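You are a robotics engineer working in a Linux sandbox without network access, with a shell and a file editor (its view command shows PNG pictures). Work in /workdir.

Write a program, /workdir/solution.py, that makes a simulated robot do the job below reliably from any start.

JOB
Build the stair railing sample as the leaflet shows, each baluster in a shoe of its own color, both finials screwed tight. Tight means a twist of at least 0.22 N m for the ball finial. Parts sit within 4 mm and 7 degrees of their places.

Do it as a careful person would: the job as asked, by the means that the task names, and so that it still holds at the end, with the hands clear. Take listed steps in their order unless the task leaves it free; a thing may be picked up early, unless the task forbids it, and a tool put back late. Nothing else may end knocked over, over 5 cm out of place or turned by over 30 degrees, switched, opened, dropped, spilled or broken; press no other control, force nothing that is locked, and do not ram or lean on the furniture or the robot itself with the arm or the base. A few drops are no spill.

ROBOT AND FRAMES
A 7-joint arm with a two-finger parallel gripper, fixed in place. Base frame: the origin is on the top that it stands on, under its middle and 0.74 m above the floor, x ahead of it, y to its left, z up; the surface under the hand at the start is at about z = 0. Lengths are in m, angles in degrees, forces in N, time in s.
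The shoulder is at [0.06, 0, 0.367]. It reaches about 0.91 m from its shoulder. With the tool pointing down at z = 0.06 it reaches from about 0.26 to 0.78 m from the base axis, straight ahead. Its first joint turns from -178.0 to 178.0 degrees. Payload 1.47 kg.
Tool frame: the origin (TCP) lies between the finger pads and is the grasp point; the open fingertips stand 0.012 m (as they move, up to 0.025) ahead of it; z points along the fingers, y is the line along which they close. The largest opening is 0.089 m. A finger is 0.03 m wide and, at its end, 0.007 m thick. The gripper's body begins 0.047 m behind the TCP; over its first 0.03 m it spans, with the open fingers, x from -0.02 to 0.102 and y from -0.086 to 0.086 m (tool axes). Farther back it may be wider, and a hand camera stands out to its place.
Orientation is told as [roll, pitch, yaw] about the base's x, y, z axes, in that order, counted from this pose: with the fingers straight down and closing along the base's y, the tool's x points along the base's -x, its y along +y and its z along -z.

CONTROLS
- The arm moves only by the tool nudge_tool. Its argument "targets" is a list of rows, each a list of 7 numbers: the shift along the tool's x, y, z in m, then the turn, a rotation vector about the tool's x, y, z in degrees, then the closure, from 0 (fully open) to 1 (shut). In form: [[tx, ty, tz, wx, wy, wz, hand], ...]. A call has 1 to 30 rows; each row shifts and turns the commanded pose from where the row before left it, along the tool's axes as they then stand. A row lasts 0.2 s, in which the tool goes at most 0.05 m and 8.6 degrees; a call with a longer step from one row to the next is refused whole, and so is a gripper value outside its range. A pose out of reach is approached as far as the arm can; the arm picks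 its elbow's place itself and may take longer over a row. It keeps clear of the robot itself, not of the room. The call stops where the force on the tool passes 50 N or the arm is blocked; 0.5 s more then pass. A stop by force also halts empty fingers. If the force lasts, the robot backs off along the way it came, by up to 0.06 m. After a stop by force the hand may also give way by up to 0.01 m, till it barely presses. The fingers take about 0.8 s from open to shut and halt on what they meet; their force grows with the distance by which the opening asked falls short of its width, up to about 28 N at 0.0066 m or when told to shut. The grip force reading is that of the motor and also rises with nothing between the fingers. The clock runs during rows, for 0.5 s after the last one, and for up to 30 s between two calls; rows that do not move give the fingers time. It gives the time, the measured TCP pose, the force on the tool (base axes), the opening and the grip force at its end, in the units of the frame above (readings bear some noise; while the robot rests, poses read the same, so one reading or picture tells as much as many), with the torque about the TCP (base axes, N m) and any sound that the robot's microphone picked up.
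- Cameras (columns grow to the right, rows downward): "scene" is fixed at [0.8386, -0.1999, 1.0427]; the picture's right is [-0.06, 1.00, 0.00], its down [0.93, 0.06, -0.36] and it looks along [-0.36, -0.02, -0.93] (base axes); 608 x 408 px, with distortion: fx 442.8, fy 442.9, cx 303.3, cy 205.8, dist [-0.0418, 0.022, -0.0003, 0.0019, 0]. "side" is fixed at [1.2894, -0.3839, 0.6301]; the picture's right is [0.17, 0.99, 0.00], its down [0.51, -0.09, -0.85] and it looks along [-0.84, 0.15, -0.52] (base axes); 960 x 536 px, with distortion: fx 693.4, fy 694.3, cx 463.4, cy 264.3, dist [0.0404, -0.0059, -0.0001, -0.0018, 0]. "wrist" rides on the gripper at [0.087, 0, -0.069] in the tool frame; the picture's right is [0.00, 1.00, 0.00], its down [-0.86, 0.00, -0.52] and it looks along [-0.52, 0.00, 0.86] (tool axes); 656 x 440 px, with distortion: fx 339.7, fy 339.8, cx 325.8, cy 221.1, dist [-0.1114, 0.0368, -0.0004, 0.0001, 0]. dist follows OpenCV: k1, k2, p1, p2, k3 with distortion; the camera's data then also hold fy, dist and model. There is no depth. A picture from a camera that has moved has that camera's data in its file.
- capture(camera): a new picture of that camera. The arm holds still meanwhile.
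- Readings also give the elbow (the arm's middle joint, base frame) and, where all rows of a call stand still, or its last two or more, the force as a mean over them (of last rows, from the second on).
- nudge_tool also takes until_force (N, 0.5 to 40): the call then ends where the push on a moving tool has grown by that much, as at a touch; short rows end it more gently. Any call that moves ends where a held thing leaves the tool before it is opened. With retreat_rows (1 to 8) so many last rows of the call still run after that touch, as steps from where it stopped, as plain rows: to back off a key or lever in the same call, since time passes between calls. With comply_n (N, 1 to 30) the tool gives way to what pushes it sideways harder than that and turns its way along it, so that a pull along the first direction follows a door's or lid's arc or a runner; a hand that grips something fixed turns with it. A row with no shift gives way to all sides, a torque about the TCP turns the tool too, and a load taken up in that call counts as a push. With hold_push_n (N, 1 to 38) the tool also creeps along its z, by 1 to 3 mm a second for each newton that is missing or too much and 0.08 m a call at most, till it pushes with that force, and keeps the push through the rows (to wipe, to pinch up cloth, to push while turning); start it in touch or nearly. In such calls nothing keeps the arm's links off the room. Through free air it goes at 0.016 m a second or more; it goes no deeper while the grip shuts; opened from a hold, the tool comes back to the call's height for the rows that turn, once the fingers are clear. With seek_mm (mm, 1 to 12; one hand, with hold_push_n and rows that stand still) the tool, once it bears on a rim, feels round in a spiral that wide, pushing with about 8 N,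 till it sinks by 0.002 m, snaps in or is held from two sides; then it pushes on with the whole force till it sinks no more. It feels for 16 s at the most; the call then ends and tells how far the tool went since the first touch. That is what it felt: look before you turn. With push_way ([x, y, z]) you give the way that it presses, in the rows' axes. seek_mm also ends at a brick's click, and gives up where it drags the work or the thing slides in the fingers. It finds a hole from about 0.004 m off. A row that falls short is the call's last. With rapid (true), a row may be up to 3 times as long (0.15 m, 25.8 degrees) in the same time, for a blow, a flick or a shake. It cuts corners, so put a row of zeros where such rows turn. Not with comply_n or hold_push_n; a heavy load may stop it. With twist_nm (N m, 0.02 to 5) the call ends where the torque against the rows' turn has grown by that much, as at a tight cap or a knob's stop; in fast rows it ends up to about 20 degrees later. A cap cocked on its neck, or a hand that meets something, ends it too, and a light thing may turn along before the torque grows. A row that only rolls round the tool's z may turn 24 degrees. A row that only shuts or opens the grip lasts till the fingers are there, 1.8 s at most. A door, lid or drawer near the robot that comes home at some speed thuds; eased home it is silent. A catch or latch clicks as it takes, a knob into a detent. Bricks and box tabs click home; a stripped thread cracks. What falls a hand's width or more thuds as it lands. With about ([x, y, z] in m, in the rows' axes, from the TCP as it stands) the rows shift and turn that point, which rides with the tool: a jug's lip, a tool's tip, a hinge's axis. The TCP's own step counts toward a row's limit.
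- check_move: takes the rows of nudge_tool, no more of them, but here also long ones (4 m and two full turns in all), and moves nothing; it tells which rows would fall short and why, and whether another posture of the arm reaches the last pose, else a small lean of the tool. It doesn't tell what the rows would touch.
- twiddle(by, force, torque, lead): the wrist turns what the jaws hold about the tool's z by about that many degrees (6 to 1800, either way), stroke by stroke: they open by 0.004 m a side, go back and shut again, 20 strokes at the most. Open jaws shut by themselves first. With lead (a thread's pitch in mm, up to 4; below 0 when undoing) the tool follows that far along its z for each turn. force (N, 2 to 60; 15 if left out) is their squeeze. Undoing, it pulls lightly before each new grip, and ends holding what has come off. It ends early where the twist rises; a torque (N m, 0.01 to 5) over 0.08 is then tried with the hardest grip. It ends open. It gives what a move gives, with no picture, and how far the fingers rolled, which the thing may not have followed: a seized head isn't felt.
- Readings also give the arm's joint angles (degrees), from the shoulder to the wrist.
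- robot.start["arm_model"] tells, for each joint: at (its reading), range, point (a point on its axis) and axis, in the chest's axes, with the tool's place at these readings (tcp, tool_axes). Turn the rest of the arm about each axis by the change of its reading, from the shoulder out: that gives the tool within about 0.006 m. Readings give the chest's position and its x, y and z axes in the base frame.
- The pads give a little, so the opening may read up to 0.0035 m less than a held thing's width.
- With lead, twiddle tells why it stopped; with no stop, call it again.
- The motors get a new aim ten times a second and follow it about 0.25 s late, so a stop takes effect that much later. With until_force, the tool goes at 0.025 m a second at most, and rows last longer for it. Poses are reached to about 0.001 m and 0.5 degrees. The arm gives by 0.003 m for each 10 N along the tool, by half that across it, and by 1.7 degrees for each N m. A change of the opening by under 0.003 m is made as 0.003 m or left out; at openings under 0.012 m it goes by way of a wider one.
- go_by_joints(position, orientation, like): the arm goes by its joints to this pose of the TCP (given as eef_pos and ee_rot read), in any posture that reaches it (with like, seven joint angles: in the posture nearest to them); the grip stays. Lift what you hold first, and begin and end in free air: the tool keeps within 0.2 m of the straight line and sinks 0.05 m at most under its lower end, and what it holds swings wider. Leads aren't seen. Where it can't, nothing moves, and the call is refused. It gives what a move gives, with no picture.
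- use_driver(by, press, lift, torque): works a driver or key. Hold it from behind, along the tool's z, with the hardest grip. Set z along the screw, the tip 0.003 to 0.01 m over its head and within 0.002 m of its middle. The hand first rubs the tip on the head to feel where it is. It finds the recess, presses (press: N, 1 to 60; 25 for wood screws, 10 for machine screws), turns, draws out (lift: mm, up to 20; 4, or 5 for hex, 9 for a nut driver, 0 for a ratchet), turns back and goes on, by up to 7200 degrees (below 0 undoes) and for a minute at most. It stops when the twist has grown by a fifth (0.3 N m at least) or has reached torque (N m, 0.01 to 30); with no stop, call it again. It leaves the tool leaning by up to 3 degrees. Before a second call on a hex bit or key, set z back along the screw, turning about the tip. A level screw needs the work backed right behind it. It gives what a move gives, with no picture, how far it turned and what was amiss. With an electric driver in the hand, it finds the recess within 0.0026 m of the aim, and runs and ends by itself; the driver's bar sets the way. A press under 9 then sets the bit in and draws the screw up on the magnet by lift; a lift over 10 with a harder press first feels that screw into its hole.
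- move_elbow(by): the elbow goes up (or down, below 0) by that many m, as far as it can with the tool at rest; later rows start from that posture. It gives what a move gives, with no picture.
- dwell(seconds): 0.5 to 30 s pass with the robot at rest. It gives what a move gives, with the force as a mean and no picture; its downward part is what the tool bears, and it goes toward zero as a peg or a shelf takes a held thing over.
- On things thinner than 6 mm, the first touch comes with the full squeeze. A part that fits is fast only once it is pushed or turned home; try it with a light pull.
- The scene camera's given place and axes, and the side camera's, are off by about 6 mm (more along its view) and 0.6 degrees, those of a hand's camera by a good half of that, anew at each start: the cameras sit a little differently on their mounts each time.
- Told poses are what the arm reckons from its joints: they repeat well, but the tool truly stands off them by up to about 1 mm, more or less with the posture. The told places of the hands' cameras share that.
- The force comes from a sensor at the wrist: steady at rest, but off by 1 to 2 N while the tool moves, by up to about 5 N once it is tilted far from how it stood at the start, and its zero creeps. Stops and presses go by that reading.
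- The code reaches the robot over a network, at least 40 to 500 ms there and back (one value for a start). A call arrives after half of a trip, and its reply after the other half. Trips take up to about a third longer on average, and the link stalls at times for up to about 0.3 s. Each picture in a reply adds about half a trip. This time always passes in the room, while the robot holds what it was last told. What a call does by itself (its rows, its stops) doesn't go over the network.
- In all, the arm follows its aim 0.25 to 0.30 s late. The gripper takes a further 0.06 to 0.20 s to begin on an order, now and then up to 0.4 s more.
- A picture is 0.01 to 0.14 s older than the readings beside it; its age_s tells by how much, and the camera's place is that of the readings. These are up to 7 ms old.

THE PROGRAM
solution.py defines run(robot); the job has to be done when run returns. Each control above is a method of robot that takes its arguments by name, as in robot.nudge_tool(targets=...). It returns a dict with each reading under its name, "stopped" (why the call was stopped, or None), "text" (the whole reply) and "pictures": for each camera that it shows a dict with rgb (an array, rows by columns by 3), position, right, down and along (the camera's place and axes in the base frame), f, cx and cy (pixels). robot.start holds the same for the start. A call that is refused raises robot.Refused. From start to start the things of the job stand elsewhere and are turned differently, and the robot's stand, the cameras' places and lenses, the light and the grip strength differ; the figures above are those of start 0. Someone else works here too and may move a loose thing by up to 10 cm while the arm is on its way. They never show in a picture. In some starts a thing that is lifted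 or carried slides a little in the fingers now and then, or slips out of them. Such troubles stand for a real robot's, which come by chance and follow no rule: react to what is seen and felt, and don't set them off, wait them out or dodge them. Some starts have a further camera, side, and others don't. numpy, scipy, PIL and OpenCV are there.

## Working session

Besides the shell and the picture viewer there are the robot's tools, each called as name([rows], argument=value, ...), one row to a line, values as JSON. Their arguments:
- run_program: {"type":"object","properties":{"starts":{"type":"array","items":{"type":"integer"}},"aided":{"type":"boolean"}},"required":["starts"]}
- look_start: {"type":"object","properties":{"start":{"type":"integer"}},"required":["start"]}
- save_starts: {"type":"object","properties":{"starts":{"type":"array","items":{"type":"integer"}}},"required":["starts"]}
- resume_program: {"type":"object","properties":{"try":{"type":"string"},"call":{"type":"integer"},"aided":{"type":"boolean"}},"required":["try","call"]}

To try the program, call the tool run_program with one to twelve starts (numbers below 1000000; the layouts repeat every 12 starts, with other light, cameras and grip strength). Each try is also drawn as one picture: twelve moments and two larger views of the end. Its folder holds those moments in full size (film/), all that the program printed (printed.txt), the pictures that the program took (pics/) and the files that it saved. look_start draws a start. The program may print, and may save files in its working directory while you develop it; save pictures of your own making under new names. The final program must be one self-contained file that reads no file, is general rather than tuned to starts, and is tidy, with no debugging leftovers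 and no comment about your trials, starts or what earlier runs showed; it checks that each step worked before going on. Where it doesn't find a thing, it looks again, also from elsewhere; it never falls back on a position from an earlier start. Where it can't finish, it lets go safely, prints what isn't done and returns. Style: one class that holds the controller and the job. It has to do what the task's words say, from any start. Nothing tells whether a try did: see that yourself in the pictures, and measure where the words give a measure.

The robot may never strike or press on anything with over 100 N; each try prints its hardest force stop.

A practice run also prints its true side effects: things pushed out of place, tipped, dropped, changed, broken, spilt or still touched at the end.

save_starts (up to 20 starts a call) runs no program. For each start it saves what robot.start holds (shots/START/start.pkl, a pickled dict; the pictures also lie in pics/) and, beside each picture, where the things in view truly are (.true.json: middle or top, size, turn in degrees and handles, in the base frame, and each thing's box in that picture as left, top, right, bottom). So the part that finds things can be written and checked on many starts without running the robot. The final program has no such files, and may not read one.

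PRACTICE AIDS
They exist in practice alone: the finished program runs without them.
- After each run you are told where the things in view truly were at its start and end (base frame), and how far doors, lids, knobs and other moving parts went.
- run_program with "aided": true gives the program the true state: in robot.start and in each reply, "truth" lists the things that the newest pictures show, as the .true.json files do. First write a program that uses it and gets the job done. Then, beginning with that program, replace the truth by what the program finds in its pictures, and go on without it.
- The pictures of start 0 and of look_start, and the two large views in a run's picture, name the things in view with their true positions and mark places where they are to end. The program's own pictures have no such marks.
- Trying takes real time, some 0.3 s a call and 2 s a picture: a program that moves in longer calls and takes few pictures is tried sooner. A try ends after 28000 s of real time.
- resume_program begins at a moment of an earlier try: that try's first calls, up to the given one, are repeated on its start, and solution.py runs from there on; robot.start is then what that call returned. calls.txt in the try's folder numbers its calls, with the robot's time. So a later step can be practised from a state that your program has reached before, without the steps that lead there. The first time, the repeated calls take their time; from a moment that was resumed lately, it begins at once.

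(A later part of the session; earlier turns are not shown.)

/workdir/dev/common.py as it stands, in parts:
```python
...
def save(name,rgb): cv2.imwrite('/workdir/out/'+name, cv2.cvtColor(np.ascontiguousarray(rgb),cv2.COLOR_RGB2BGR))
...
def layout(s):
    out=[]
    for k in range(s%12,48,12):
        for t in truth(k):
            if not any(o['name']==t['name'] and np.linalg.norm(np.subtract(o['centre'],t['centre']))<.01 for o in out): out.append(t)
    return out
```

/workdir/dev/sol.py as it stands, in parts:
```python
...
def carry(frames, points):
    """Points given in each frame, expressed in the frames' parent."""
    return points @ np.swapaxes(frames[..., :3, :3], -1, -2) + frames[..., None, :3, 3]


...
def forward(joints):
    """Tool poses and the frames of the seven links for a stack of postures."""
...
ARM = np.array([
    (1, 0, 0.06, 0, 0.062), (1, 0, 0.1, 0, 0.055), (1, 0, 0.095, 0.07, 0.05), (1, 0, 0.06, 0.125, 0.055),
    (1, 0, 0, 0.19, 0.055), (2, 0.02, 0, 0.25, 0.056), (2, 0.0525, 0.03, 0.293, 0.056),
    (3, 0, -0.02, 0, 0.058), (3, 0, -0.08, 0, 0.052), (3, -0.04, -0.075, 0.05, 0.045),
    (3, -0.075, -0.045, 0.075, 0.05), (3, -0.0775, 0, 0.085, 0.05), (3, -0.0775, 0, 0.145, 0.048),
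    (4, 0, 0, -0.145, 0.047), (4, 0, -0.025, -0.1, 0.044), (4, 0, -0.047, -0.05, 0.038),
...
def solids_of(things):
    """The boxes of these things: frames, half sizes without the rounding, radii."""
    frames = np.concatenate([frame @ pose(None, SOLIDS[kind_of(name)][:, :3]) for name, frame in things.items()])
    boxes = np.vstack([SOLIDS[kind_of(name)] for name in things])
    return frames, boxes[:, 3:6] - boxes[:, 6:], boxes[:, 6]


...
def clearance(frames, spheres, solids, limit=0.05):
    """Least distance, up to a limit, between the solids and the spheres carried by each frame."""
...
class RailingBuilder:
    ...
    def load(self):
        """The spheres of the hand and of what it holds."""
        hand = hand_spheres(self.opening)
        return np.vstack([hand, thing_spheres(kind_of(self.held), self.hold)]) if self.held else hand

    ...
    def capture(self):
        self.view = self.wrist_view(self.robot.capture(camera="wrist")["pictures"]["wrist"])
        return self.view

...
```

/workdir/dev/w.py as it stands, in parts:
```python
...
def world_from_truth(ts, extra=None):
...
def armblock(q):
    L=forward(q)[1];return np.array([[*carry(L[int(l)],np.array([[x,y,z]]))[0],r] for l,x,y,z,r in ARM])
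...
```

run_program(starts=[0,1,2,3,4,5,6,7,8,9,10,11], aided=true)

```text
start 0: the program ran to its end; ended at 52 s after 33 calls; force stops 0; side effects: none; picture: runs/009_start0/film.png
truly, at the start (base frame, m): black baluster shoe middle [0.394, 0.029, 0.01], turned -143.0 degrees; black twisted baluster middle [0.573, -0.509, 0.018], turned 144.0 degrees; gold baluster shoe middle [0.244, -0.059, 0.01], turned 163.0 degrees; gold knuckle baluster middle [0.615, -0.54, 0.018], turned 144.0 degrees; silver baluster shoe middle [0.315, 0.054, 0.01], turned -40.0 degrees; silver twisted baluster middle [0.658, -0.57, 0.018], turned 144.0 degrees; copper baluster shoe middle [0.381, -0.059, 0.01], turned -144.0 degrees; copper knuckle baluster middle [0.531, -0.479, 0.018], turned 144.0 degrees; oak handrail middle [0.572, -0.232, 0.014], turned -52.0 degrees; ball finial middle [0.403, -0.16, 0.018], turned 27.0 degrees; ball finial middle [0.14, -0.349, 0.018], turned -165.0 degrees; stair tread middle [0.356, -0.272, 0.098], turned 131.0 degrees
truly, at the end (base frame, m): black baluster shoe middle [0.394, 0.029, 0.01], turned -143.0 degrees; black twisted baluster middle [0.573, -0.509, 0.018], turned 144.0 degrees; gold baluster shoe middle [0.244, -0.059, 0.01], turned 163.0 degrees; gold knuckle baluster middle [0.615, -0.54, 0.018], turned 144.0 degrees; silver baluster shoe middle [0.315, 0.054, 0.01], turned -40.0 degrees; silver twisted baluster middle [0.658, -0.57, 0.018], turned 144.0 degrees; copper baluster shoe middle [0.381, -0.059, 0.01], turned -144.0 degrees; copper knuckle baluster middle [0.531, -0.479, 0.018], turned 144.0 degrees; oak handrail middle [0.572, -0.232, 0.014], turned -52.0 degrees; ball finial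 middle [0.403, -0.16, 0.018], turned 27.0 degrees; ball finial middle [0.14, -0.349, 0.018], turned -165.0 degrees; stair tread middle [0.356, -0.272, 0.098], turned 131.0 degrees; railing leaflet middle [0.34, -0.64, 0.133], turned 133.0 degrees; baluster rest middle [0.594, -0.524, 0.006], turned 144.0 degrees
leaflet True
view 0 t 4.0 cpu 0.2 unseen 369 692
view 1 t 7.8 cpu 0.2 unseen 256 692
view 2 t 14.6 cpu 0.1 unseen 136 692
tread True
view 3 t 22.3 cpu 0.2 unseen 67 692
view 4 t 25.5 cpu 0.2 unseen 48 692
close 30.3
close 34.9
close 40.7
close 51.3

start 1: the program ran to its end; ended at 39 s after 30 calls; force stops 0; side effects: none; picture: runs/009_start1/film.png
truly, at the start (base frame, m): black baluster shoe middle [0.529, -0.011, 0.01], turned -3.0 degrees; black twisted baluster middle [0.627, -0.449, 0.018], turned 151.0 degrees; gold baluster shoe middle [0.504, 0.044, 0.01], turned 110.0 degrees; gold knuckle baluster middle [0.672, -0.474, 0.018], turned 151.0 degrees; silver baluster shoe middle [0.198, 0.044, 0.01], turned 21.0 degrees; silver twisted baluster middle [0.718, -0.499, 0.018], turned 151.0 degrees; copper baluster shoe middle [0.649, -0.094, 0.01], turned -56.0 degrees; copper knuckle baluster middle [0.581, -0.424, 0.018], turned 151.0 degrees; oak handrail middle [0.544, -0.138, 0.014], turned 128.0 degrees; ball finial middle [0.379, 0.129, 0.018], turned 135.0 degrees; ball finial middle [0.295, -0.311, 0.018], turned -61.0 degrees; stair tread middle [0.453, -0.217, 0.098], turned 133.0 degrees
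truly, at the end (base frame, m): black baluster shoe middle [0.529, -0.011, 0.01], turned -3.0 degrees; black twisted baluster middle [0.627, -0.449, 0.018], turned 151.0 degrees; gold baluster shoe middle [0.504, 0.044, 0.01], turned 110.0 degrees; gold knuckle baluster middle [0.672, -0.474, 0.018], turned 151.0 degrees; silver baluster shoe middle [0.198, 0.044, 0.01], turned 21.0 degrees; silver twisted baluster middle [0.718, -0.499, 0.018], turned 151.0 degrees; copper baluster shoe middle [0.649, -0.094, 0.01], turned -56.0 degrees; copper knuckle baluster middle [0.581, -0.424, 0.018], turned 151.0 degrees; oak handrail middle [0.544, -0.138, 0.014], turned 128.0 degrees; ball finial middle [0.379, 0.129, 0.018], turned 135.0 degrees; ball finial middle [0.295, -0.311, 0.018], turned -61.0 degrees; stair tread middle [0.453, -0.217, 0.098], turned 133.0 degrees; baluster rest middle [0.649, -0.461, 0.006], turned 151.0 degrees; railing leaflet middle [0.492, -0.655, 0.133], turned 130.0 degrees
leaflet True
view 0 t 3.7 cpu 0.3 unseen 372 694
view 1 t 7.1 cpu 0.2 unseen 258 694
view 2 t 11.1 cpu 0.2 unseen 165 694
tread True
view 3 t 16.9 cpu 0.2 unseen 98 694
view 4 t 22.1 cpu 0.2 unseen 44 694
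close 24.7
close 28.7
close 33.9
close 39.2

start 2: the program ran to its end; ended at 50 s after 34 calls; force stops 0; side effects: none; picture: runs/009_start2/film.png
truly, at the start (base frame, m): black baluster shoe middle [0.299, 0.154, 0.01], turned -21.0 degrees; black twisted baluster middle [0.671, -0.425, 0.018], turned 175.0 degrees; gold baluster shoe middle [0.373, 0.099, 0.01], turned -49.0 degrees; gold knuckle baluster middle [0.723, -0.429, 0.018], turned 175.0 degrees; silver baluster shoe middle [0.334, 0.017, 0.01], turned -114.0 degrees; silver twisted baluster middle [0.775, -0.433, 0.018], turned 175.0 degrees; copper baluster shoe middle [0.249, 0.087, 0.01], turned 72.0 degrees; copper knuckle baluster middle [0.62, -0.421, 0.018], turned 175.0 degrees; oak handrail middle [0.551, -0.017, 0.014], turned -57.0 degrees; ball finial middle [0.198, 0.203, 0.018], turned 89.0 degrees; ball finial middle [0.236, -0.116, 0.018], turned 75.0 degrees; stair tread middle [0.457, -0.174, 0.098], turned 137.0 degrees
truly, at the end (base frame, m): black baluster shoe middle [0.299, 0.154, 0.01], turned -21.0 degrees; black twisted baluster middle [0.671, -0.425, 0.018], turned 175.0 degrees; gold baluster shoe middle [0.373, 0.099, 0.01], turned -49.0 degrees; gold knuckle baluster middle [0.723, -0.429, 0.018], turned 175.0 degrees; silver baluster shoe middle [0.334, 0.017, 0.01], turned -114.0 degrees; silver twisted baluster middle [0.775, -0.433, 0.018], turned 175.0 degrees; copper baluster shoe middle [0.249, 0.087, 0.01], turned 72.0 degrees; copper knuckle baluster middle [0.62, -0.421, 0.018], turned 175.0 degrees; oak handrail middle [0.551, -0.017, 0.014], turned -57.0 degrees; ball finial middle [0.198, 0.203, 0.018], turned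 89.0 degrees; ball finial middle [0.236, -0.116, 0.018], turned 75.0 degrees; stair tread middle [0.457, -0.174, 0.098], turned 137.0 degrees; baluster rest middle [0.697, -0.427, 0.006], turned 175.0 degrees
leaflet True
view 0 t 3.7 cpu 0.3 unseen 338 691
view 1 t 8.4 cpu 0.3 unseen 213 691
view 2 t 11.8 cpu 0.2 unseen 136 691
tread True
view 3 t 20.5 cpu 0.2 unseen 91 691
view 4 t 26.7 cpu 0.3 unseen 57 691
close 32.4
close 36.7
close 40.1
close 50.0

start 3: the program ran to its end; ended at 55 s after 32 calls; force stops 0; side effects: none; picture: runs/009_start3/film.png
truly, at the start (base frame, m): black baluster shoe middle [0.427, 0.128, 0.01], turned 135.0 degrees; black twisted baluster middle [0.701, -0.384, 0.018], turned 113.0 degrees; gold baluster shoe middle [0.331, 0.199, 0.01], turned 160.0 degrees; gold knuckle baluster middle [0.721, -0.432, 0.018], turned 113.0 degrees; silver baluster shoe middle [0.554, -0.025, 0.01], turned -143.0 degrees; silver twisted baluster middle [0.741, -0.48, 0.018], turned 113.0 degrees; copper baluster shoe middle [0.471, 0.044, 0.01], turned -18.0 degrees; copper knuckle baluster middle [0.681, -0.336, 0.018], turned 113.0 degrees; oak handrail middle [0.548, -0.113, 0.014], turned 138.0 degrees; ball finial middle [0.254, -0.166, 0.018], turned 19.0 degrees; ball finial middle [0.223, 0.084, 0.018], turned 95.0 degrees
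truly, at the end (base frame, m): black baluster shoe middle [0.427, 0.128, 0.01], turned 135.0 degrees; black twisted baluster middle [0.701, -0.384, 0.018], turned 113.0 degrees; gold baluster shoe middle [0.331, 0.199, 0.01], turned 160.0 degrees; gold knuckle baluster middle [0.721, -0.432, 0.018], turned 113.0 degrees; silver baluster shoe middle [0.554, -0.025, 0.01], turned -143.0 degrees; silver twisted baluster middle [0.741, -0.48, 0.018], turned 113.0 degrees; copper baluster shoe middle [0.471, 0.044, 0.01], turned -18.0 degrees; copper knuckle baluster middle [0.681, -0.336, 0.018], turned 113.0 degrees; oak handrail middle [0.548, -0.113, 0.014], turned 138.0 degrees; ball finial middle [0.254, -0.166, 0.018], turned 19.0 degrees; ball finial middle [0.223, 0.084, 0.018], turned 95.0 degrees; stair tread middle [0.468, -0.195, 0.098], turned 137.0 degrees; baluster rest middle [0.711, -0.408, 0.006], turned 113.0 degrees; railing leaflet middle [0.493, -0.567, 0.133], turned 130.0 degrees
leaflet True
view 0 t 4.0 cpu 0.3 unseen 360 698
view 1 t 10.5 cpu 0.2 unseen 220 698
view 2 t 17.2 cpu 0.2 unseen 116 698
tread True
view 3 t 24.5 cpu 0.3 unseen 39 698
view 4 t 31.6 cpu 0.2 unseen 31 698
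close 36.4
close 40.8
close 48.7
close 54.3

start 4: the program ran to its end; ended at 45 s after 31 calls; force stops 0; side effects: none; picture: runs/009_start4/film.png
truly, at the start (base frame, m): black baluster shoe middle [0.204, 0.076, 0.01], turned -95.0 degrees; black twisted baluster middle [0.595, -0.511, 0.018], turned 104.0 degrees; gold baluster shoe middle [0.231, -0.068, 0.01], turned -166.0 degrees; gold knuckle baluster middle [0.607, -0.561, 0.018], turned 104.0 degrees; silver baluster shoe middle [0.372, -0.017, 0.01], turned 97.0 degrees; silver twisted baluster middle [0.62, -0.612, 0.018], turned 104.0 degrees; copper baluster shoe middle [0.364, 0.128, 0.01], turned -5.0 degrees; copper knuckle baluster middle [0.583, -0.46, 0.018], turned 104.0 degrees; oak handrail middle [0.581, -0.206, 0.014], turned 127.0 degrees; ball finial middle [0.248, -0.279, 0.018], turned 114.0 degrees; ball finial middle [0.187, -0.336, 0.018], turned 24.0 degrees; stair tread middle [0.4, -0.227, 0.098], turned 130.0 degrees; railing leaflet middle [0.355, -0.623, 0.133], turned 135.0 degrees; baluster rest middle [0.601, -0.536, 0.006], turned 104.0 degrees
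truly, at the end (base frame, m): black baluster shoe middle [0.204, 0.076, 0.01], turned -95.0 degrees; black twisted baluster middle [0.595, -0.511, 0.018], turned 104.0 degrees; gold baluster shoe middle [0.231, -0.068, 0.01], turned -166.0 degrees; gold knuckle baluster middle [0.607, -0.561, 0.018], turned 104.0 degrees; silver baluster shoe middle [0.372, -0.017, 0.01], turned 97.0 degrees; silver twisted baluster middle [0.62, -0.612, 0.018], turned 104.0 degrees; copper baluster shoe middle [0.364, 0.128, 0.01], turned -5.0 degrees; copper knuckle baluster middle [0.583, -0.46, 0.018], turned 104.0 degrees; oak handrail middle [0.581, -0.206, 0.014], turned 127.0 degrees; ball finial middle [0.248, -0.279, 0.018], turned 114.0 degrees; ball finial middle [0.187, -0.336, 0.018], turned 24.0 degrees; stair tread middle [0.4, -0.227, 0.098], turned 130.0 degrees; baluster rest middle [0.601, -0.536, 0.006], turned 104.0 degrees
leaflet True
view 0 t 3.5 cpu 0.3 unseen 362 687
view 1 t 7.6 cpu 0.2 unseen 226 687
view 2 t 11.4 cpu 0.2 unseen 121 687
tread True
view 3 t 20.0 cpu 0.2 unseen 58 687
view 4 t 27.1 cpu 0.2 unseen 40 687
close 30.5
close 34.4
close 40.2
close 44.9

start 5: the program ran to its end; ended at 43 s after 28 calls; force stops 0; side effects: none; picture: runs/009_start5/film.png
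truly, at the start (base frame, m): black baluster shoe middle [0.335, 0.115, 0.01], turned -101.0 degrees; black twisted baluster middle [0.584, -0.488, 0.018], turned 157.0 degrees; gold baluster shoe middle [0.162, -0.306, 0.01], turned 10.0 degrees; gold knuckle baluster middle [0.632, -0.508, 0.018], turned 157.0 degrees; silver baluster shoe middle [0.325, 0.043, 0.01], turned 8.0 degrees; silver twisted baluster middle [0.68, -0.528, 0.018], turned 157.0 degrees; copper baluster shoe middle [0.217, -0.215, 0.01], turned 141.0 degrees; copper knuckle baluster middle [0.536, -0.468, 0.018], turned 157.0 degrees; oak handrail middle [0.482, -0.121, 0.014], turned 148.0 degrees; ball finial middle [0.206, -0.014, 0.018], turned 45.0 degrees; ball finial middle [0.249, 0.135, 0.018], turned -13.0 degrees; stair tread middle [0.401, -0.255, 0.098], turned 136.0 degrees; baluster rest middle [0.608, -0.498, 0.006], turned 157.0 degrees; railing leaflet middle [0.338, -0.586, 0.133], turned 128.0 degrees
truly, at the end (base frame, m): black baluster shoe middle [0.335, 0.115, 0.01], turned -101.0 degrees; black twisted baluster middle [0.584, -0.488, 0.018], turned 157.0 degrees; gold baluster shoe middle [0.162, -0.306, 0.01], turned 10.0 degrees; gold knuckle baluster middle [0.632, -0.508, 0.018], turned 157.0 degrees; silver baluster shoe middle [0.325, 0.043, 0.01], turned 8.0 degrees; silver twisted baluster middle [0.68, -0.528, 0.018], turned 157.0 degrees; copper baluster shoe middle [0.217, -0.215, 0.01], turned 141.0 degrees; copper knuckle baluster middle [0.536, -0.468, 0.018], turned 157.0 degrees; oak handrail middle [0.482, -0.121, 0.014], turned 148.0 degrees; ball finial middle [0.206, -0.014, 0.018], turned 45.0 degrees; ball finial middle [0.249,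 0.135, 0.018], turned -13.0 degrees; stair tread middle [0.401, -0.255, 0.098], turned 136.0 degrees; railing leaflet middle [0.338, -0.586, 0.133], turned 128.0 degrees; baluster rest middle [0.608, -0.498, 0.006], turned 157.0 degrees
leaflet True
view 0 t 3.6 cpu 0.2 unseen 354 696
view 1 t 8.0 cpu 0.2 unseen 244 696
view 2 t 12.4 cpu 0.3 unseen 147 696
tread True
view 3 t 19.0 cpu 0.3 unseen 52 696
view 4 t 22.9 cpu 0.2 unseen 44 696
close 26.7
close 31.5
close 38.0
close 42.1

start 6: the program ran to its end; ended at 51 s after 29 calls; force stops 0; side effects: none; picture: runs/009_start6/film.png
truly, at the start (base frame, m): black baluster shoe middle [0.173, 0.105, 0.01], turned 140.0 degrees; black twisted baluster middle [0.632, -0.387, 0.018], turned 134.0 degrees; gold baluster shoe middle [0.434, 0.1, 0.01], turned 33.0 degrees; gold knuckle baluster middle [0.669, -0.425, 0.018], turned 134.0 degrees; silver baluster shoe middle [0.462, -0.017, 0.01], turned 3.0 degrees; silver twisted baluster middle [0.705, -0.462, 0.018], turned 134.0 degrees; copper baluster shoe middle [0.523, 0.026, 0.01], turned 62.0 degrees; copper knuckle baluster middle [0.596, -0.35, 0.018], turned 134.0 degrees; oak handrail middle [0.401, -0.243, 0.014], turned -40.0 degrees; ball finial middle [0.313, 0.043, 0.018], turned -146.0 degrees; ball finial middle [0.4, 0.156, 0.018], turned -143.0 degrees; stair tread middle [0.442, -0.153, 0.098], turned 139.0 degrees
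truly, at the end (base frame, m): black baluster shoe middle [0.173, 0.105, 0.01], turned 140.0 degrees; black twisted baluster middle [0.632, -0.387, 0.018], turned 134.0 degrees; gold baluster shoe middle [0.434, 0.1, 0.01], turned 33.0 degrees; gold knuckle baluster middle [0.669, -0.425, 0.018], turned 134.0 degrees; silver baluster shoe middle [0.462, -0.017, 0.01], turned 3.0 degrees; silver twisted baluster middle [0.705, -0.462, 0.018], turned 134.0 degrees; copper baluster shoe middle [0.523, 0.026, 0.01], turned 62.0 degrees; copper knuckle baluster middle [0.596, -0.35, 0.018], turned 134.0 degrees; oak handrail middle [0.401, -0.243, 0.014], turned -40.0 degrees; ball finial middle [0.313, 0.043, 0.018], turned -146.0 degrees; ball finial middle [0.4, 0.156, 0.018], turned -143.0 degrees; stair tread middle [0.442, -0.153, 0.098], turned 139.0 degrees; baluster rest middle [0.65, -0.406, 0.006], turned 134.0 degrees
leaflet True
view 0 t 4.2 cpu 0.2 unseen 390 684
view 1 t 9.5 cpu 0.2 unseen 281 684
view 2 t 16.8 cpu 0.2 unseen 181 684
tread True
view 3 t 23.2 cpu 0.2 unseen 92 684
view 4 t 31.6 cpu 0.2 unseen 60 684
close 36.1
close 41.2
close 46.2
close 50.2

start 7: the program crashed; ended at 12 s after 8 calls; force stops 0; side effects: none; picture: runs/009_start7/film.png
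truly, at the start (base frame, m): black baluster shoe middle [0.24, 0.14, 0.01], turned 10.0 degrees; black twisted baluster middle [0.617, -0.476, 0.018], turned 156.0 degrees; gold baluster shoe middle [0.307, -0.035, 0.01], turned 158.0 degrees; gold knuckle baluster middle [0.664, -0.497, 0.018], turned 156.0 degrees; silver baluster shoe middle [0.406, 0.013, 0.01], turned -26.0 degrees; silver twisted baluster middle [0.712, -0.519, 0.018], turned 156.0 degrees; copper baluster shoe middle [0.175, -0.073, 0.01], turned -97.0 degrees; copper knuckle baluster middle [0.569, -0.455, 0.018], turned 156.0 degrees; oak handrail middle [0.566, -0.198, 0.014], turned -43.0 degrees; ball finial middle [0.286, 0.047, 0.018], turned 169.0 degrees; ball finial middle [0.116, -0.215, 0.018], turned 89.0 degrees
truly, at the end (base frame, m): black baluster shoe middle [0.24, 0.14, 0.01], turned 10.0 degrees; black twisted baluster middle [0.617, -0.476, 0.018], turned 156.0 degrees; gold baluster shoe middle [0.307, -0.035, 0.01], turned 158.0 degrees; gold knuckle baluster middle [0.664, -0.497, 0.018], turned 156.0 degrees; silver baluster shoe middle [0.406, 0.013, 0.01], turned -26.0 degrees; silver twisted baluster middle [0.712, -0.519, 0.018], turned 156.0 degrees; copper baluster shoe middle [0.175, -0.073, 0.01], turned -97.0 degrees; copper knuckle baluster middle [0.569, -0.455, 0.018], turned 156.0 degrees; oak handrail middle [0.566, -0.198, 0.014], turned -43.0 degrees; ball finial middle [0.286, 0.047, 0.018], turned 169.0 degrees; ball finial middle [0.116, -0.215, 0.018], turned 89.0 degrees; railing leaflet middle [0.353, -0.623, 0.133], turned 135.0 degrees; stair tread middle [0.393, -0.258, 0.098], turned 135.0 degrees
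leaflet True
view 0 t 7.2 cpu 0.3 unseen 355 693
view 1 t 10.1 cpu 0.2 unseen 233 693
  #8 go_by t12 p[0.1685, -0.404, 0.3239] F[0.1, -0.2, -0.1] M[0.02, 0.03, 0.02] op0.0887 ff0  the arm was blocked; the commanded pose is now the measured one
Traceback (most recent call last):
  File "solution.py", line 11, in run
    t=time.process_time();views.append(b.look(cells,w+1e-9,.38))
                                       ~~~~~~^^^^^^^^^^^^^^^^^^
  File "/workdir/dev/sol.py", line 928, in look
    self.go(joints[np.argmin(cost[batch[index]] + strain + 1.5 * travel(joints, self.joints))])
    ~~~~~~~^^^^^^^^^^^^^^^^^^^^^^^^^^^^^^^^^^^^^^^^^^^^^^^^^^^^^^^^^^^^^^^^^^^^^^^^^^^^^^^^^^^^
  File "/workdir/dev/sol.py", line 873, in go
    raise RuntimeError(f"stopped on the way: {stopped}")
RuntimeError: stopped on the way: the arm was blocked; the commanded pose is now the measured one

start 8: the program ran to its end; ended at 45 s after 33 calls; force stops 0; side effects: none; picture: runs/009_start8/film.png
truly, at the start (base frame, m): black baluster shoe middle [0.04, 0.3, 0.01], turned -37.0 degrees; black twisted baluster middle [0.733, 0.23, 0.018], turned 176.0 degrees; gold baluster shoe middle [0.294, 0.325, 0.01], turned 67.0 degrees; gold knuckle baluster middle [0.785, 0.227, 0.018], turned 176.0 degrees; silver baluster shoe middle [0.201, 0.198, 0.01], turned 8.0 degrees; silver twisted baluster middle [0.837, 0.224, 0.018], turned 176.0 degrees; copper baluster shoe middle [0.103, 0.281, 0.01], turned -107.0 degrees; copper knuckle baluster middle [0.682, 0.234, 0.018], turned 176.0 degrees; oak handrail middle [0.517, 0.349, 0.014], turned 2.0 degrees; ball finial middle [0.151, 0.182, 0.018], turned -79.0 degrees; ball finial middle [0.38, -0.041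, 0.018], turned 104.0 degrees; stair tread middle [0.446, 0.159, 0.098], turned -174.0 degrees; railing leaflet middle [0.768, -0.108, 0.133], turned -170.0 degrees
truly, at the end (base frame, m): black baluster shoe middle [0.04, 0.3, 0.01], turned -37.0 degrees; black twisted baluster middle [0.733, 0.23, 0.018], turned 176.0 degrees; gold baluster shoe middle [0.294, 0.325, 0.01], turned 67.0 degrees; gold knuckle baluster middle [0.785, 0.227, 0.018], turned 176.0 degrees; silver baluster shoe middle [0.201, 0.198, 0.01], turned 8.0 degrees; silver twisted baluster middle [0.837, 0.224, 0.018], turned 176.0 degrees; copper baluster shoe middle [0.103, 0.281, 0.01], turned -107.0 degrees; copper knuckle baluster middle [0.682, 0.234, 0.018], turned 176.0 degrees; oak handrail middle [0.517, 0.349, 0.014], turned 2.0 degrees; ball finial middle [0.151, 0.182, 0.018], turned -79.0 degrees; ball finial middle [0.38, -0.041, 0.018], turned 104.0 degrees; stair tread middle [0.446, 0.159, 0.098], turned -174.0 degrees; baluster rest middle [0.759, 0.229, 0.006], turned 176.0 degrees; railing leaflet middle [0.768, -0.108, 0.133], turned -170.0 degrees
leaflet True
view 0 t 4.8 cpu 0.3 unseen 359 700
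view 1 t 7.5 cpu 0.2 unseen 250 700
view 2 t 10.8 cpu 0.2 unseen 156 700
tread True
view 3 t 16.4 cpu 0.2 unseen 79 700
view 4 t 22.5 cpu 0.3 unseen 42 700
close 26.6
close 30.5
close 33.8
close 44.4

start 9: the program ran to its end; ended at 60 s after 34 calls; force stops 0; side effects: none; picture: runs/009_start9/film.png
truly, at the start (base frame, m): black baluster shoe middle [0.345, -0.042, 0.01], turned 66.0 degrees; black twisted baluster middle [0.14, -0.666, 0.018], turned 92.0 degrees; gold baluster shoe middle [0.238, -0.116, 0.01], turned 42.0 degrees; gold knuckle baluster middle [0.141, -0.717, 0.018], turned 92.0 degrees; silver baluster shoe middle [0.327, -0.226, 0.01], turned 173.0 degrees; silver twisted baluster middle [0.143, -0.769, 0.018], turned 92.0 degrees; copper baluster shoe middle [0.387, -0.167, 0.01], turned -80.0 degrees; copper knuckle baluster middle [0.139, -0.614, 0.018], turned 92.0 degrees; oak handrail middle [0.401, -0.498, 0.014], turned -100.0 degrees; ball finial middle [0.041, -0.326, 0.018], turned 45.0 degrees; ball finial middle [0.18, 0.09, 0.018], turned 88.0 degrees; stair tread middle [0.19, -0.341, 0.098], turned 94.0 degrees
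truly, at the end (base frame, m): black baluster shoe middle [0.345, -0.042, 0.01], turned 66.0 degrees; black twisted baluster middle [0.14, -0.666, 0.018], turned 92.0 degrees; gold baluster shoe middle [0.238, -0.116, 0.01], turned 42.0 degrees; gold knuckle baluster middle [0.141, -0.717, 0.018], turned 92.0 degrees; silver baluster shoe middle [0.327, -0.226, 0.01], turned 173.0 degrees; silver twisted baluster middle [0.143, -0.769, 0.018], turned 92.0 degrees; copper baluster shoe middle [0.387, -0.167, 0.01], turned -80.0 degrees; copper knuckle baluster middle [0.139, -0.614, 0.018], turned 92.0 degrees; oak handrail middle [0.401, -0.498, 0.014], turned -100.0 degrees; ball finial middle [0.041, -0.326, 0.018], turned 45.0 degrees; ball finial middle [0.18, 0.09, 0.018], turned 88.0 degrees; stair tread middle [0.19, -0.341, 0.098], turned 94.0 degrees; baluster rest middle [0.141, -0.691, 0.006], turned 92.0 degrees
leaflet True
view 0 t 3.6 cpu 0.2 unseen 403 697
view 1 t 8.0 cpu 0.3 unseen 224 697
view 2 t 15.0 cpu 0.2 unseen 115 697
tread True
view 3 t 32.9 cpu 6.1 unseen 71 697
view 4 t 45.1 cpu 1.7 unseen 53 697
close 47.9
close 51.8
close 55.8
close 59.8

start 10: the program ran to its end; ended at 52 s after 33 calls; force stops 0; side effects: none; picture: runs/009_start10/film.png
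truly, at the start (base frame, m): black baluster shoe middle [0.296, -0.251, 0.01], turned -6.0 degrees; black twisted baluster middle [-0.139, -0.448, 0.018], turned 12.0 degrees; gold baluster shoe middle [0.375, -0.049, 0.01], turned -101.0 degrees; gold knuckle baluster middle [-0.19, -0.459, 0.018], turned 12.0 degrees; silver baluster shoe middle [0.288, 0.078, 0.01], turned -78.0 degrees; silver twisted baluster middle [-0.241, -0.47, 0.018], turned 12.0 degrees; copper baluster shoe middle [0.379, -0.14, 0.01], turned -27.0 degrees; copper knuckle baluster middle [-0.089, -0.437, 0.018], turned 12.0 degrees; oak handrail middle [0.163, -0.291, 0.014], turned 51.0 degrees; ball finial middle [0.182, 0.061, 0.018], turned -90.0 degrees; ball finial middle [0.367, 0.055, 0.018], turned -147.0 degrees; stair tread middle [0.082, -0.181, 0.098], turned 49.0 degrees
truly, at the end (base frame, m): black baluster shoe middle [0.296, -0.251, 0.01], turned -6.0 degrees; black twisted baluster middle [-0.139, -0.448, 0.018], turned 12.0 degrees; gold baluster shoe middle [0.375, -0.049, 0.01], turned -101.0 degrees; gold knuckle baluster middle [-0.19, -0.459, 0.018], turned 12.0 degrees; silver baluster shoe middle [0.288, 0.078, 0.01], turned -78.0 degrees; silver twisted baluster middle [-0.241, -0.47, 0.018], turned 12.0 degrees; copper baluster shoe middle [0.379, -0.14, 0.01], turned -27.0 degrees; copper knuckle baluster middle [-0.089, -0.437, 0.018], turned 12.0 degrees; oak handrail middle [0.163, -0.291, 0.014], turned 51.0 degrees; ball finial middle [0.182, 0.061, 0.018], turned -90.0 degrees; ball finial middle [0.367, 0.055, 0.018], turned -147.0 degrees; stair tread middle [0.082, -0.181, 0.098], turned 49.0 degrees
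leaflet True
view 0 t 3.5 cpu 0.3 unseen 469 687
view 1 t 9.6 cpu 0.2 unseen 308 687
view 2 t 16.8 cpu 0.2 unseen 178 687
tread True
view 3 t 23.7 cpu 0.2 unseen 141 687
view 4 t 30.5 cpu 0.2 unseen 102 687
close 37.2
close 41.0
close 48.5
close 51.8

start 11: the program ran to its end; ended at 47 s after 32 calls; force stops 0; side effects: none; picture: runs/009_start11/film.png
truly, at the start (base frame, m): black baluster shoe middle [-0.006, 0.261, 0.01], turned 25.0 degrees; black twisted baluster middle [0.744, 0.272, 0.018], turned 150.0 degrees; gold baluster shoe middle [0.207, 0.129, 0.01], turned 117.0 degrees; gold knuckle baluster middle [0.789, 0.246, 0.018], turned 150.0 degrees; silver baluster shoe middle [0.373, 0.411, 0.01], turned 59.0 degrees; silver twisted baluster middle [0.834, 0.221, 0.018], turned 150.0 degrees; copper baluster shoe middle [0.182, 0.297, 0.01], turned -117.0 degrees; copper knuckle baluster middle [0.699, 0.298, 0.018], turned 150.0 degrees; oak handrail middle [0.386, 0.349, 0.014], turned -175.0 degrees; ball finial middle [0.089, 0.373, 0.018], turned 151.0 degrees; ball finial middle [0.197, 0.229, 0.018], turned -105.0 degrees; stair tread middle [0.436, 0.205, 0.098], turned -175.0 degrees
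truly, at the end (base frame, m): black baluster shoe middle [-0.006, 0.261, 0.01], turned 25.0 degrees; black twisted baluster middle [0.744, 0.272, 0.018], turned 150.0 degrees; gold baluster shoe middle [0.207, 0.129, 0.01], turned 117.0 degrees; gold knuckle baluster middle [0.789, 0.246, 0.018], turned 150.0 degrees; silver baluster shoe middle [0.373, 0.411, 0.01], turned 59.0 degrees; silver twisted baluster middle [0.834, 0.221, 0.018], turned 150.0 degrees; copper baluster shoe middle [0.182, 0.297, 0.01], turned -117.0 degrees; copper knuckle baluster middle [0.699, 0.298, 0.018], turned 150.0 degrees; oak handrail middle [0.386, 0.349, 0.014], turned -175.0 degrees; ball finial middle [0.089, 0.373, 0.018], turned 151.0 degrees; ball finial middle [0.197, 0.229, 0.018], turned -105.0 degrees; stair tread middle [0.436, 0.205, 0.098], turned -175.0 degrees; baluster rest middle [0.766, 0.259, 0.006], turned 150.0 degrees; railing leaflet middle [0.686, -0.076, 0.133], turned -177.0 degrees
leaflet True
view 0 t 4.7 cpu 0.2 unseen 381 692
view 1 t 10.1 cpu 0.3 unseen 260 692
view 2 t 14.3 cpu 0.2 unseen 177 692
tread True
view 3 t 23.0 cpu 0.3 unseen 98 692
view 4 t 27.4 cpu 0.2 unseen 65 692
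close 32.9
close 37.0
close 40.3
close 46.9
```

```bash
cd /workdir/runs/009_start7; cat calls.txt | cut -c1-330; ls . film; cd /workdir/dev; python - <<'E'
from w import *
L=pickle.load(open('../runs/009_start7/log.pkl','rb'));W=world_from_truth(layout(7),1)
print(inv(W['table'])@L[-1]['things']['table'])
for l in L: print(np.degrees(l['joints']).round(0))
E
```

```text
1 3.4 s go_by_joints
2 5.6 s go_by_joints
3 7.2 s nudge_tool
4 7.3 s capture
5 9.3 s go_by_joints
6 10.1 s nudge_tool
7 10.2 s capture
8 11.8 s go_by_joints
.:
calls.txt
film
film.png
log.pkl
pics
printed.txt
solution.py

film:
00_0s.png
01_0s.png
02_6s.png
03_6s.png
04_6s.png
05_6s.png
06_12s.png
07_12s.png
08_12s.png
09_12s.png
10_12s.png
11_12s.png
[[ 0.99999206  0.00398414  0.         -0.00321019]
 [-0.00398414  0.99999206  0.          0.02635464]
 [ 0.          0.          1.          0.        ]
 [ 0.          0.          0.          1.        ]]
[  61.  -15.  -29.  124.   -8.   70. -144.]
[ 20. -49. -74. 136. -24.  61. -73.]
[  15.  -52.  -76.  118.  -41.  105. -121.]
```

View /workdir/runs/009_start7/film.png

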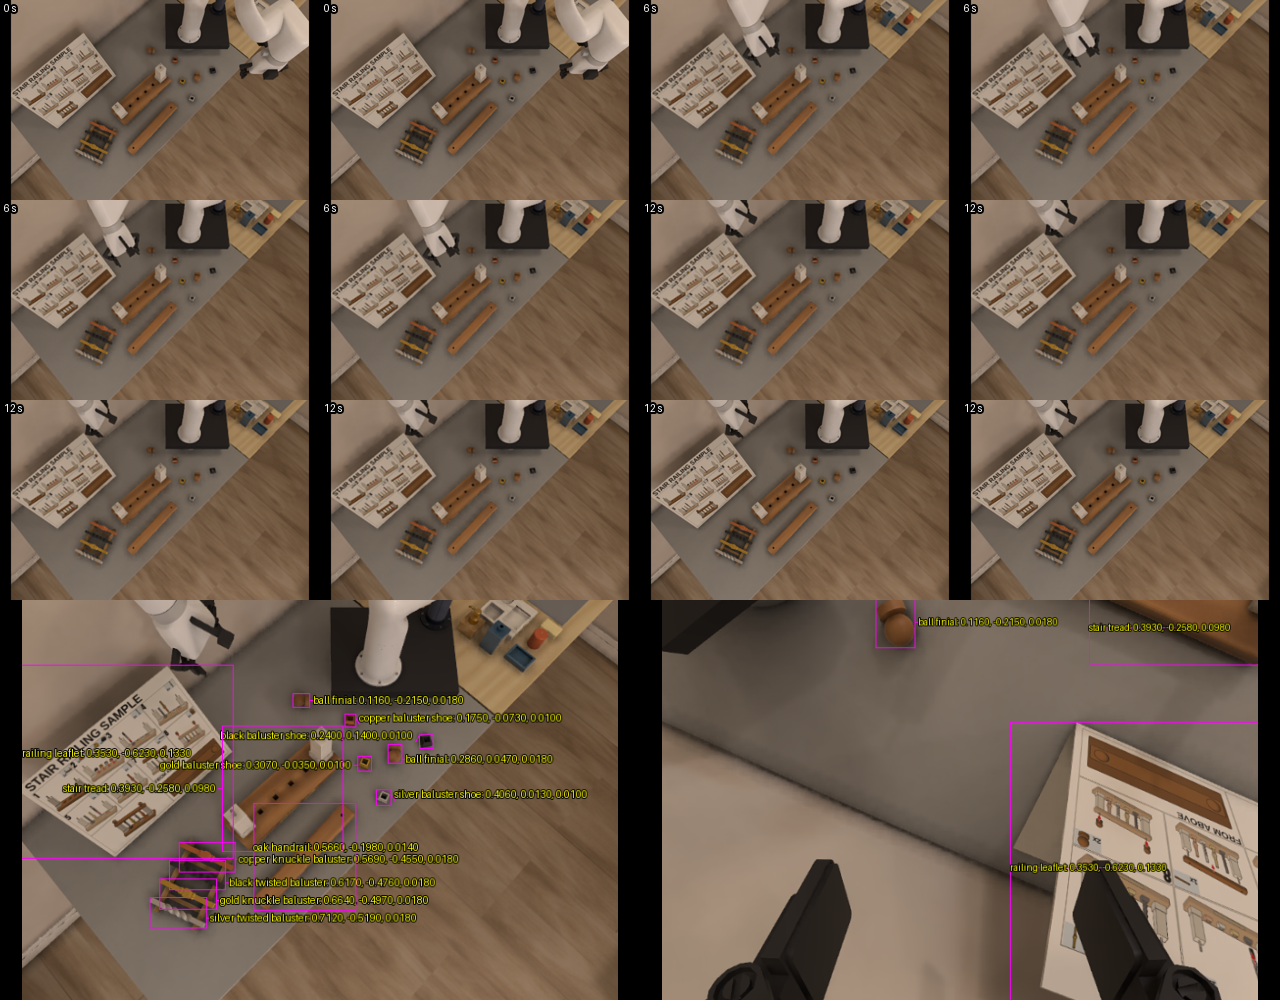

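```bash
cd /workdir; cat > solution.py <<'E'
import sys;sys.path.insert(0,'/workdir/dev')
from w import *
def run(robot):
    q=np.radians(robot.start['joint angles']);print(robot.start['joint angles'],robot.start['text'][:300]);W=world_from_truth(layout(7),1)
    b=armblock(q);P=carry(inv(W['table']),b[:,:3]);print(np.c_[ARM[:,0],P,P[:,1]+b[:,3]].round(3)[[0,1,2,3,5,6,7,8,9,10,11,15,16,17,19]])
    print([float(clearance(forward(q)[1][l],ARM[ARM[:,0]==l,1:],solids_of({'stand':np.eye(4)}),.2).round(3)) for l in range(1,6)])
    for c in ('side','scene'):
        try: save(c+'.png',robot.capture(camera=c)['pictures'][c]['rgb'])
        except Exception as e: print(e)
E
```

```text
(no output)
```

resume_program(try="009_start7", call=8)

```text
start 7: the program ran to its end; ended at 12 s after 2 calls; force stops 0; side effects: none; picture: runs/010_start7/film.png
truly, at the start (base frame, m): black baluster shoe middle [0.24, 0.14, 0.01], turned 10.0 degrees; black twisted baluster middle [0.617, -0.476, 0.018], turned 156.0 degrees; gold baluster shoe middle [0.307, -0.035, 0.01], turned 158.0 degrees; gold knuckle baluster middle [0.664, -0.497, 0.018], turned 156.0 degrees; silver baluster shoe middle [0.406, 0.013, 0.01], turned -26.0 degrees; silver twisted baluster middle [0.712, -0.519, 0.018], turned 156.0 degrees; copper baluster shoe middle [0.175, -0.073, 0.01], turned -97.0 degrees; copper knuckle baluster middle [0.569, -0.455, 0.018], turned 156.0 degrees; oak handrail middle [0.566, -0.198, 0.014], turned -43.0 degrees; ball finial middle [0.286, 0.047, 0.018], turned 169.0 degrees; ball finial middle [0.116, -0.215, 0.018], turned 89.0 degrees
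truly, at the end (base frame, m): black baluster shoe middle [0.24, 0.14, 0.01], turned 10.0 degrees; black twisted baluster middle [0.617, -0.476, 0.018], turned 156.0 degrees; gold baluster shoe middle [0.307, -0.035, 0.01], turned 158.0 degrees; gold knuckle baluster middle [0.664, -0.497, 0.018], turned 156.0 degrees; silver baluster shoe middle [0.406, 0.013, 0.01], turned -26.0 degrees; silver twisted baluster middle [0.712, -0.519, 0.018], turned 156.0 degrees; copper baluster shoe middle [0.175, -0.073, 0.01], turned -97.0 degrees; copper knuckle baluster middle [0.569, -0.455, 0.018], turned 156.0 degrees; oak handrail middle [0.566, -0.198, 0.014], turned -43.0 degrees; ball finial middle [0.286, 0.047, 0.018], turned 169.0 degrees; ball finial middle [0.116, -0.215, 0.018], turned 89.0 degrees; railing leaflet middle [0.353, -0.623, 0.133], turned 135.0 degrees; stair tread middle [0.393, -0.258, 0.098], turned 135.0 degrees
[30.7, -55.3, -78.3, 109.4, -44.4, 99.2, -101.3] time_s: 11.8
eef_pos: [0.1685, -0.404, 0.3238]
ee_rot: [-9.0, 11.2, -115.9]
contact_force: [0.1, -0.2, -0.1]
moment: [0.02, 0.03, 0.02]
opening: 0.0887
finger_force: 0.0
joint angles: [30.7, -55.3, -78.3, 109.4, -44.4, 99.2, -101.3]
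elbow: [-0.1159, -0.1641, 0.5429]
the forearm leant on something, u
[[ 1.00e+00  4.76e-01 -3.20e-02  3.67e-01  3.00e-02]
 [ 1.00e+00  5.15e-01 -4.20e-02  3.67e-01  1.30e-02]
 [ 1.00e+00  5.24e-01  1.50e-02  4.07e-01  6.50e-02]
 [ 1.00e+00  5.01e-01  6.80e-02  4.38e-01  1.23e-01]
 [ 2.00e+00  4.49e-01  1.85e-01  5.13e-01  2.41e-01]
 [ 2.00e+00  4.28e-01  2.06e-01  5.67e-01  2.62e-01]
 [ 3.00e+00  4.25e-01  2.35e-01  5.26e-01  2.93e-01]
 [ 3.00e+00  4.21e-01  2.71e-01  4.78e-01  3.23e-01]
 [ 3.00e+00  3.67e-01  2.92e-01  5.04e-01  3.37e-01]
 [ 3.00e+00  3.39e-01  2.99e-01  5.48e-01  3.49e-01]
 [ 3.00e+00  3.32e-01  2.73e-01  5.86e-01  3.23e-01]
 [ 4.00e+00  1.20e-01  2.89e-01  5.72e-01  3.27e-01]
 [ 4.00e+00  7.10e-02  2.77e-01  5.71e-01  3.23e-01]
 [ 5.00e+00  8.00e-02  2.12e-01  5.82e-01  2.60e-01]
 [ 5.00e+00  4.00e-03  2.05e-01  5.76e-01  2.53e-01]]
[-0.037, 0.173, 0.2, 0.2, 0.2]
```

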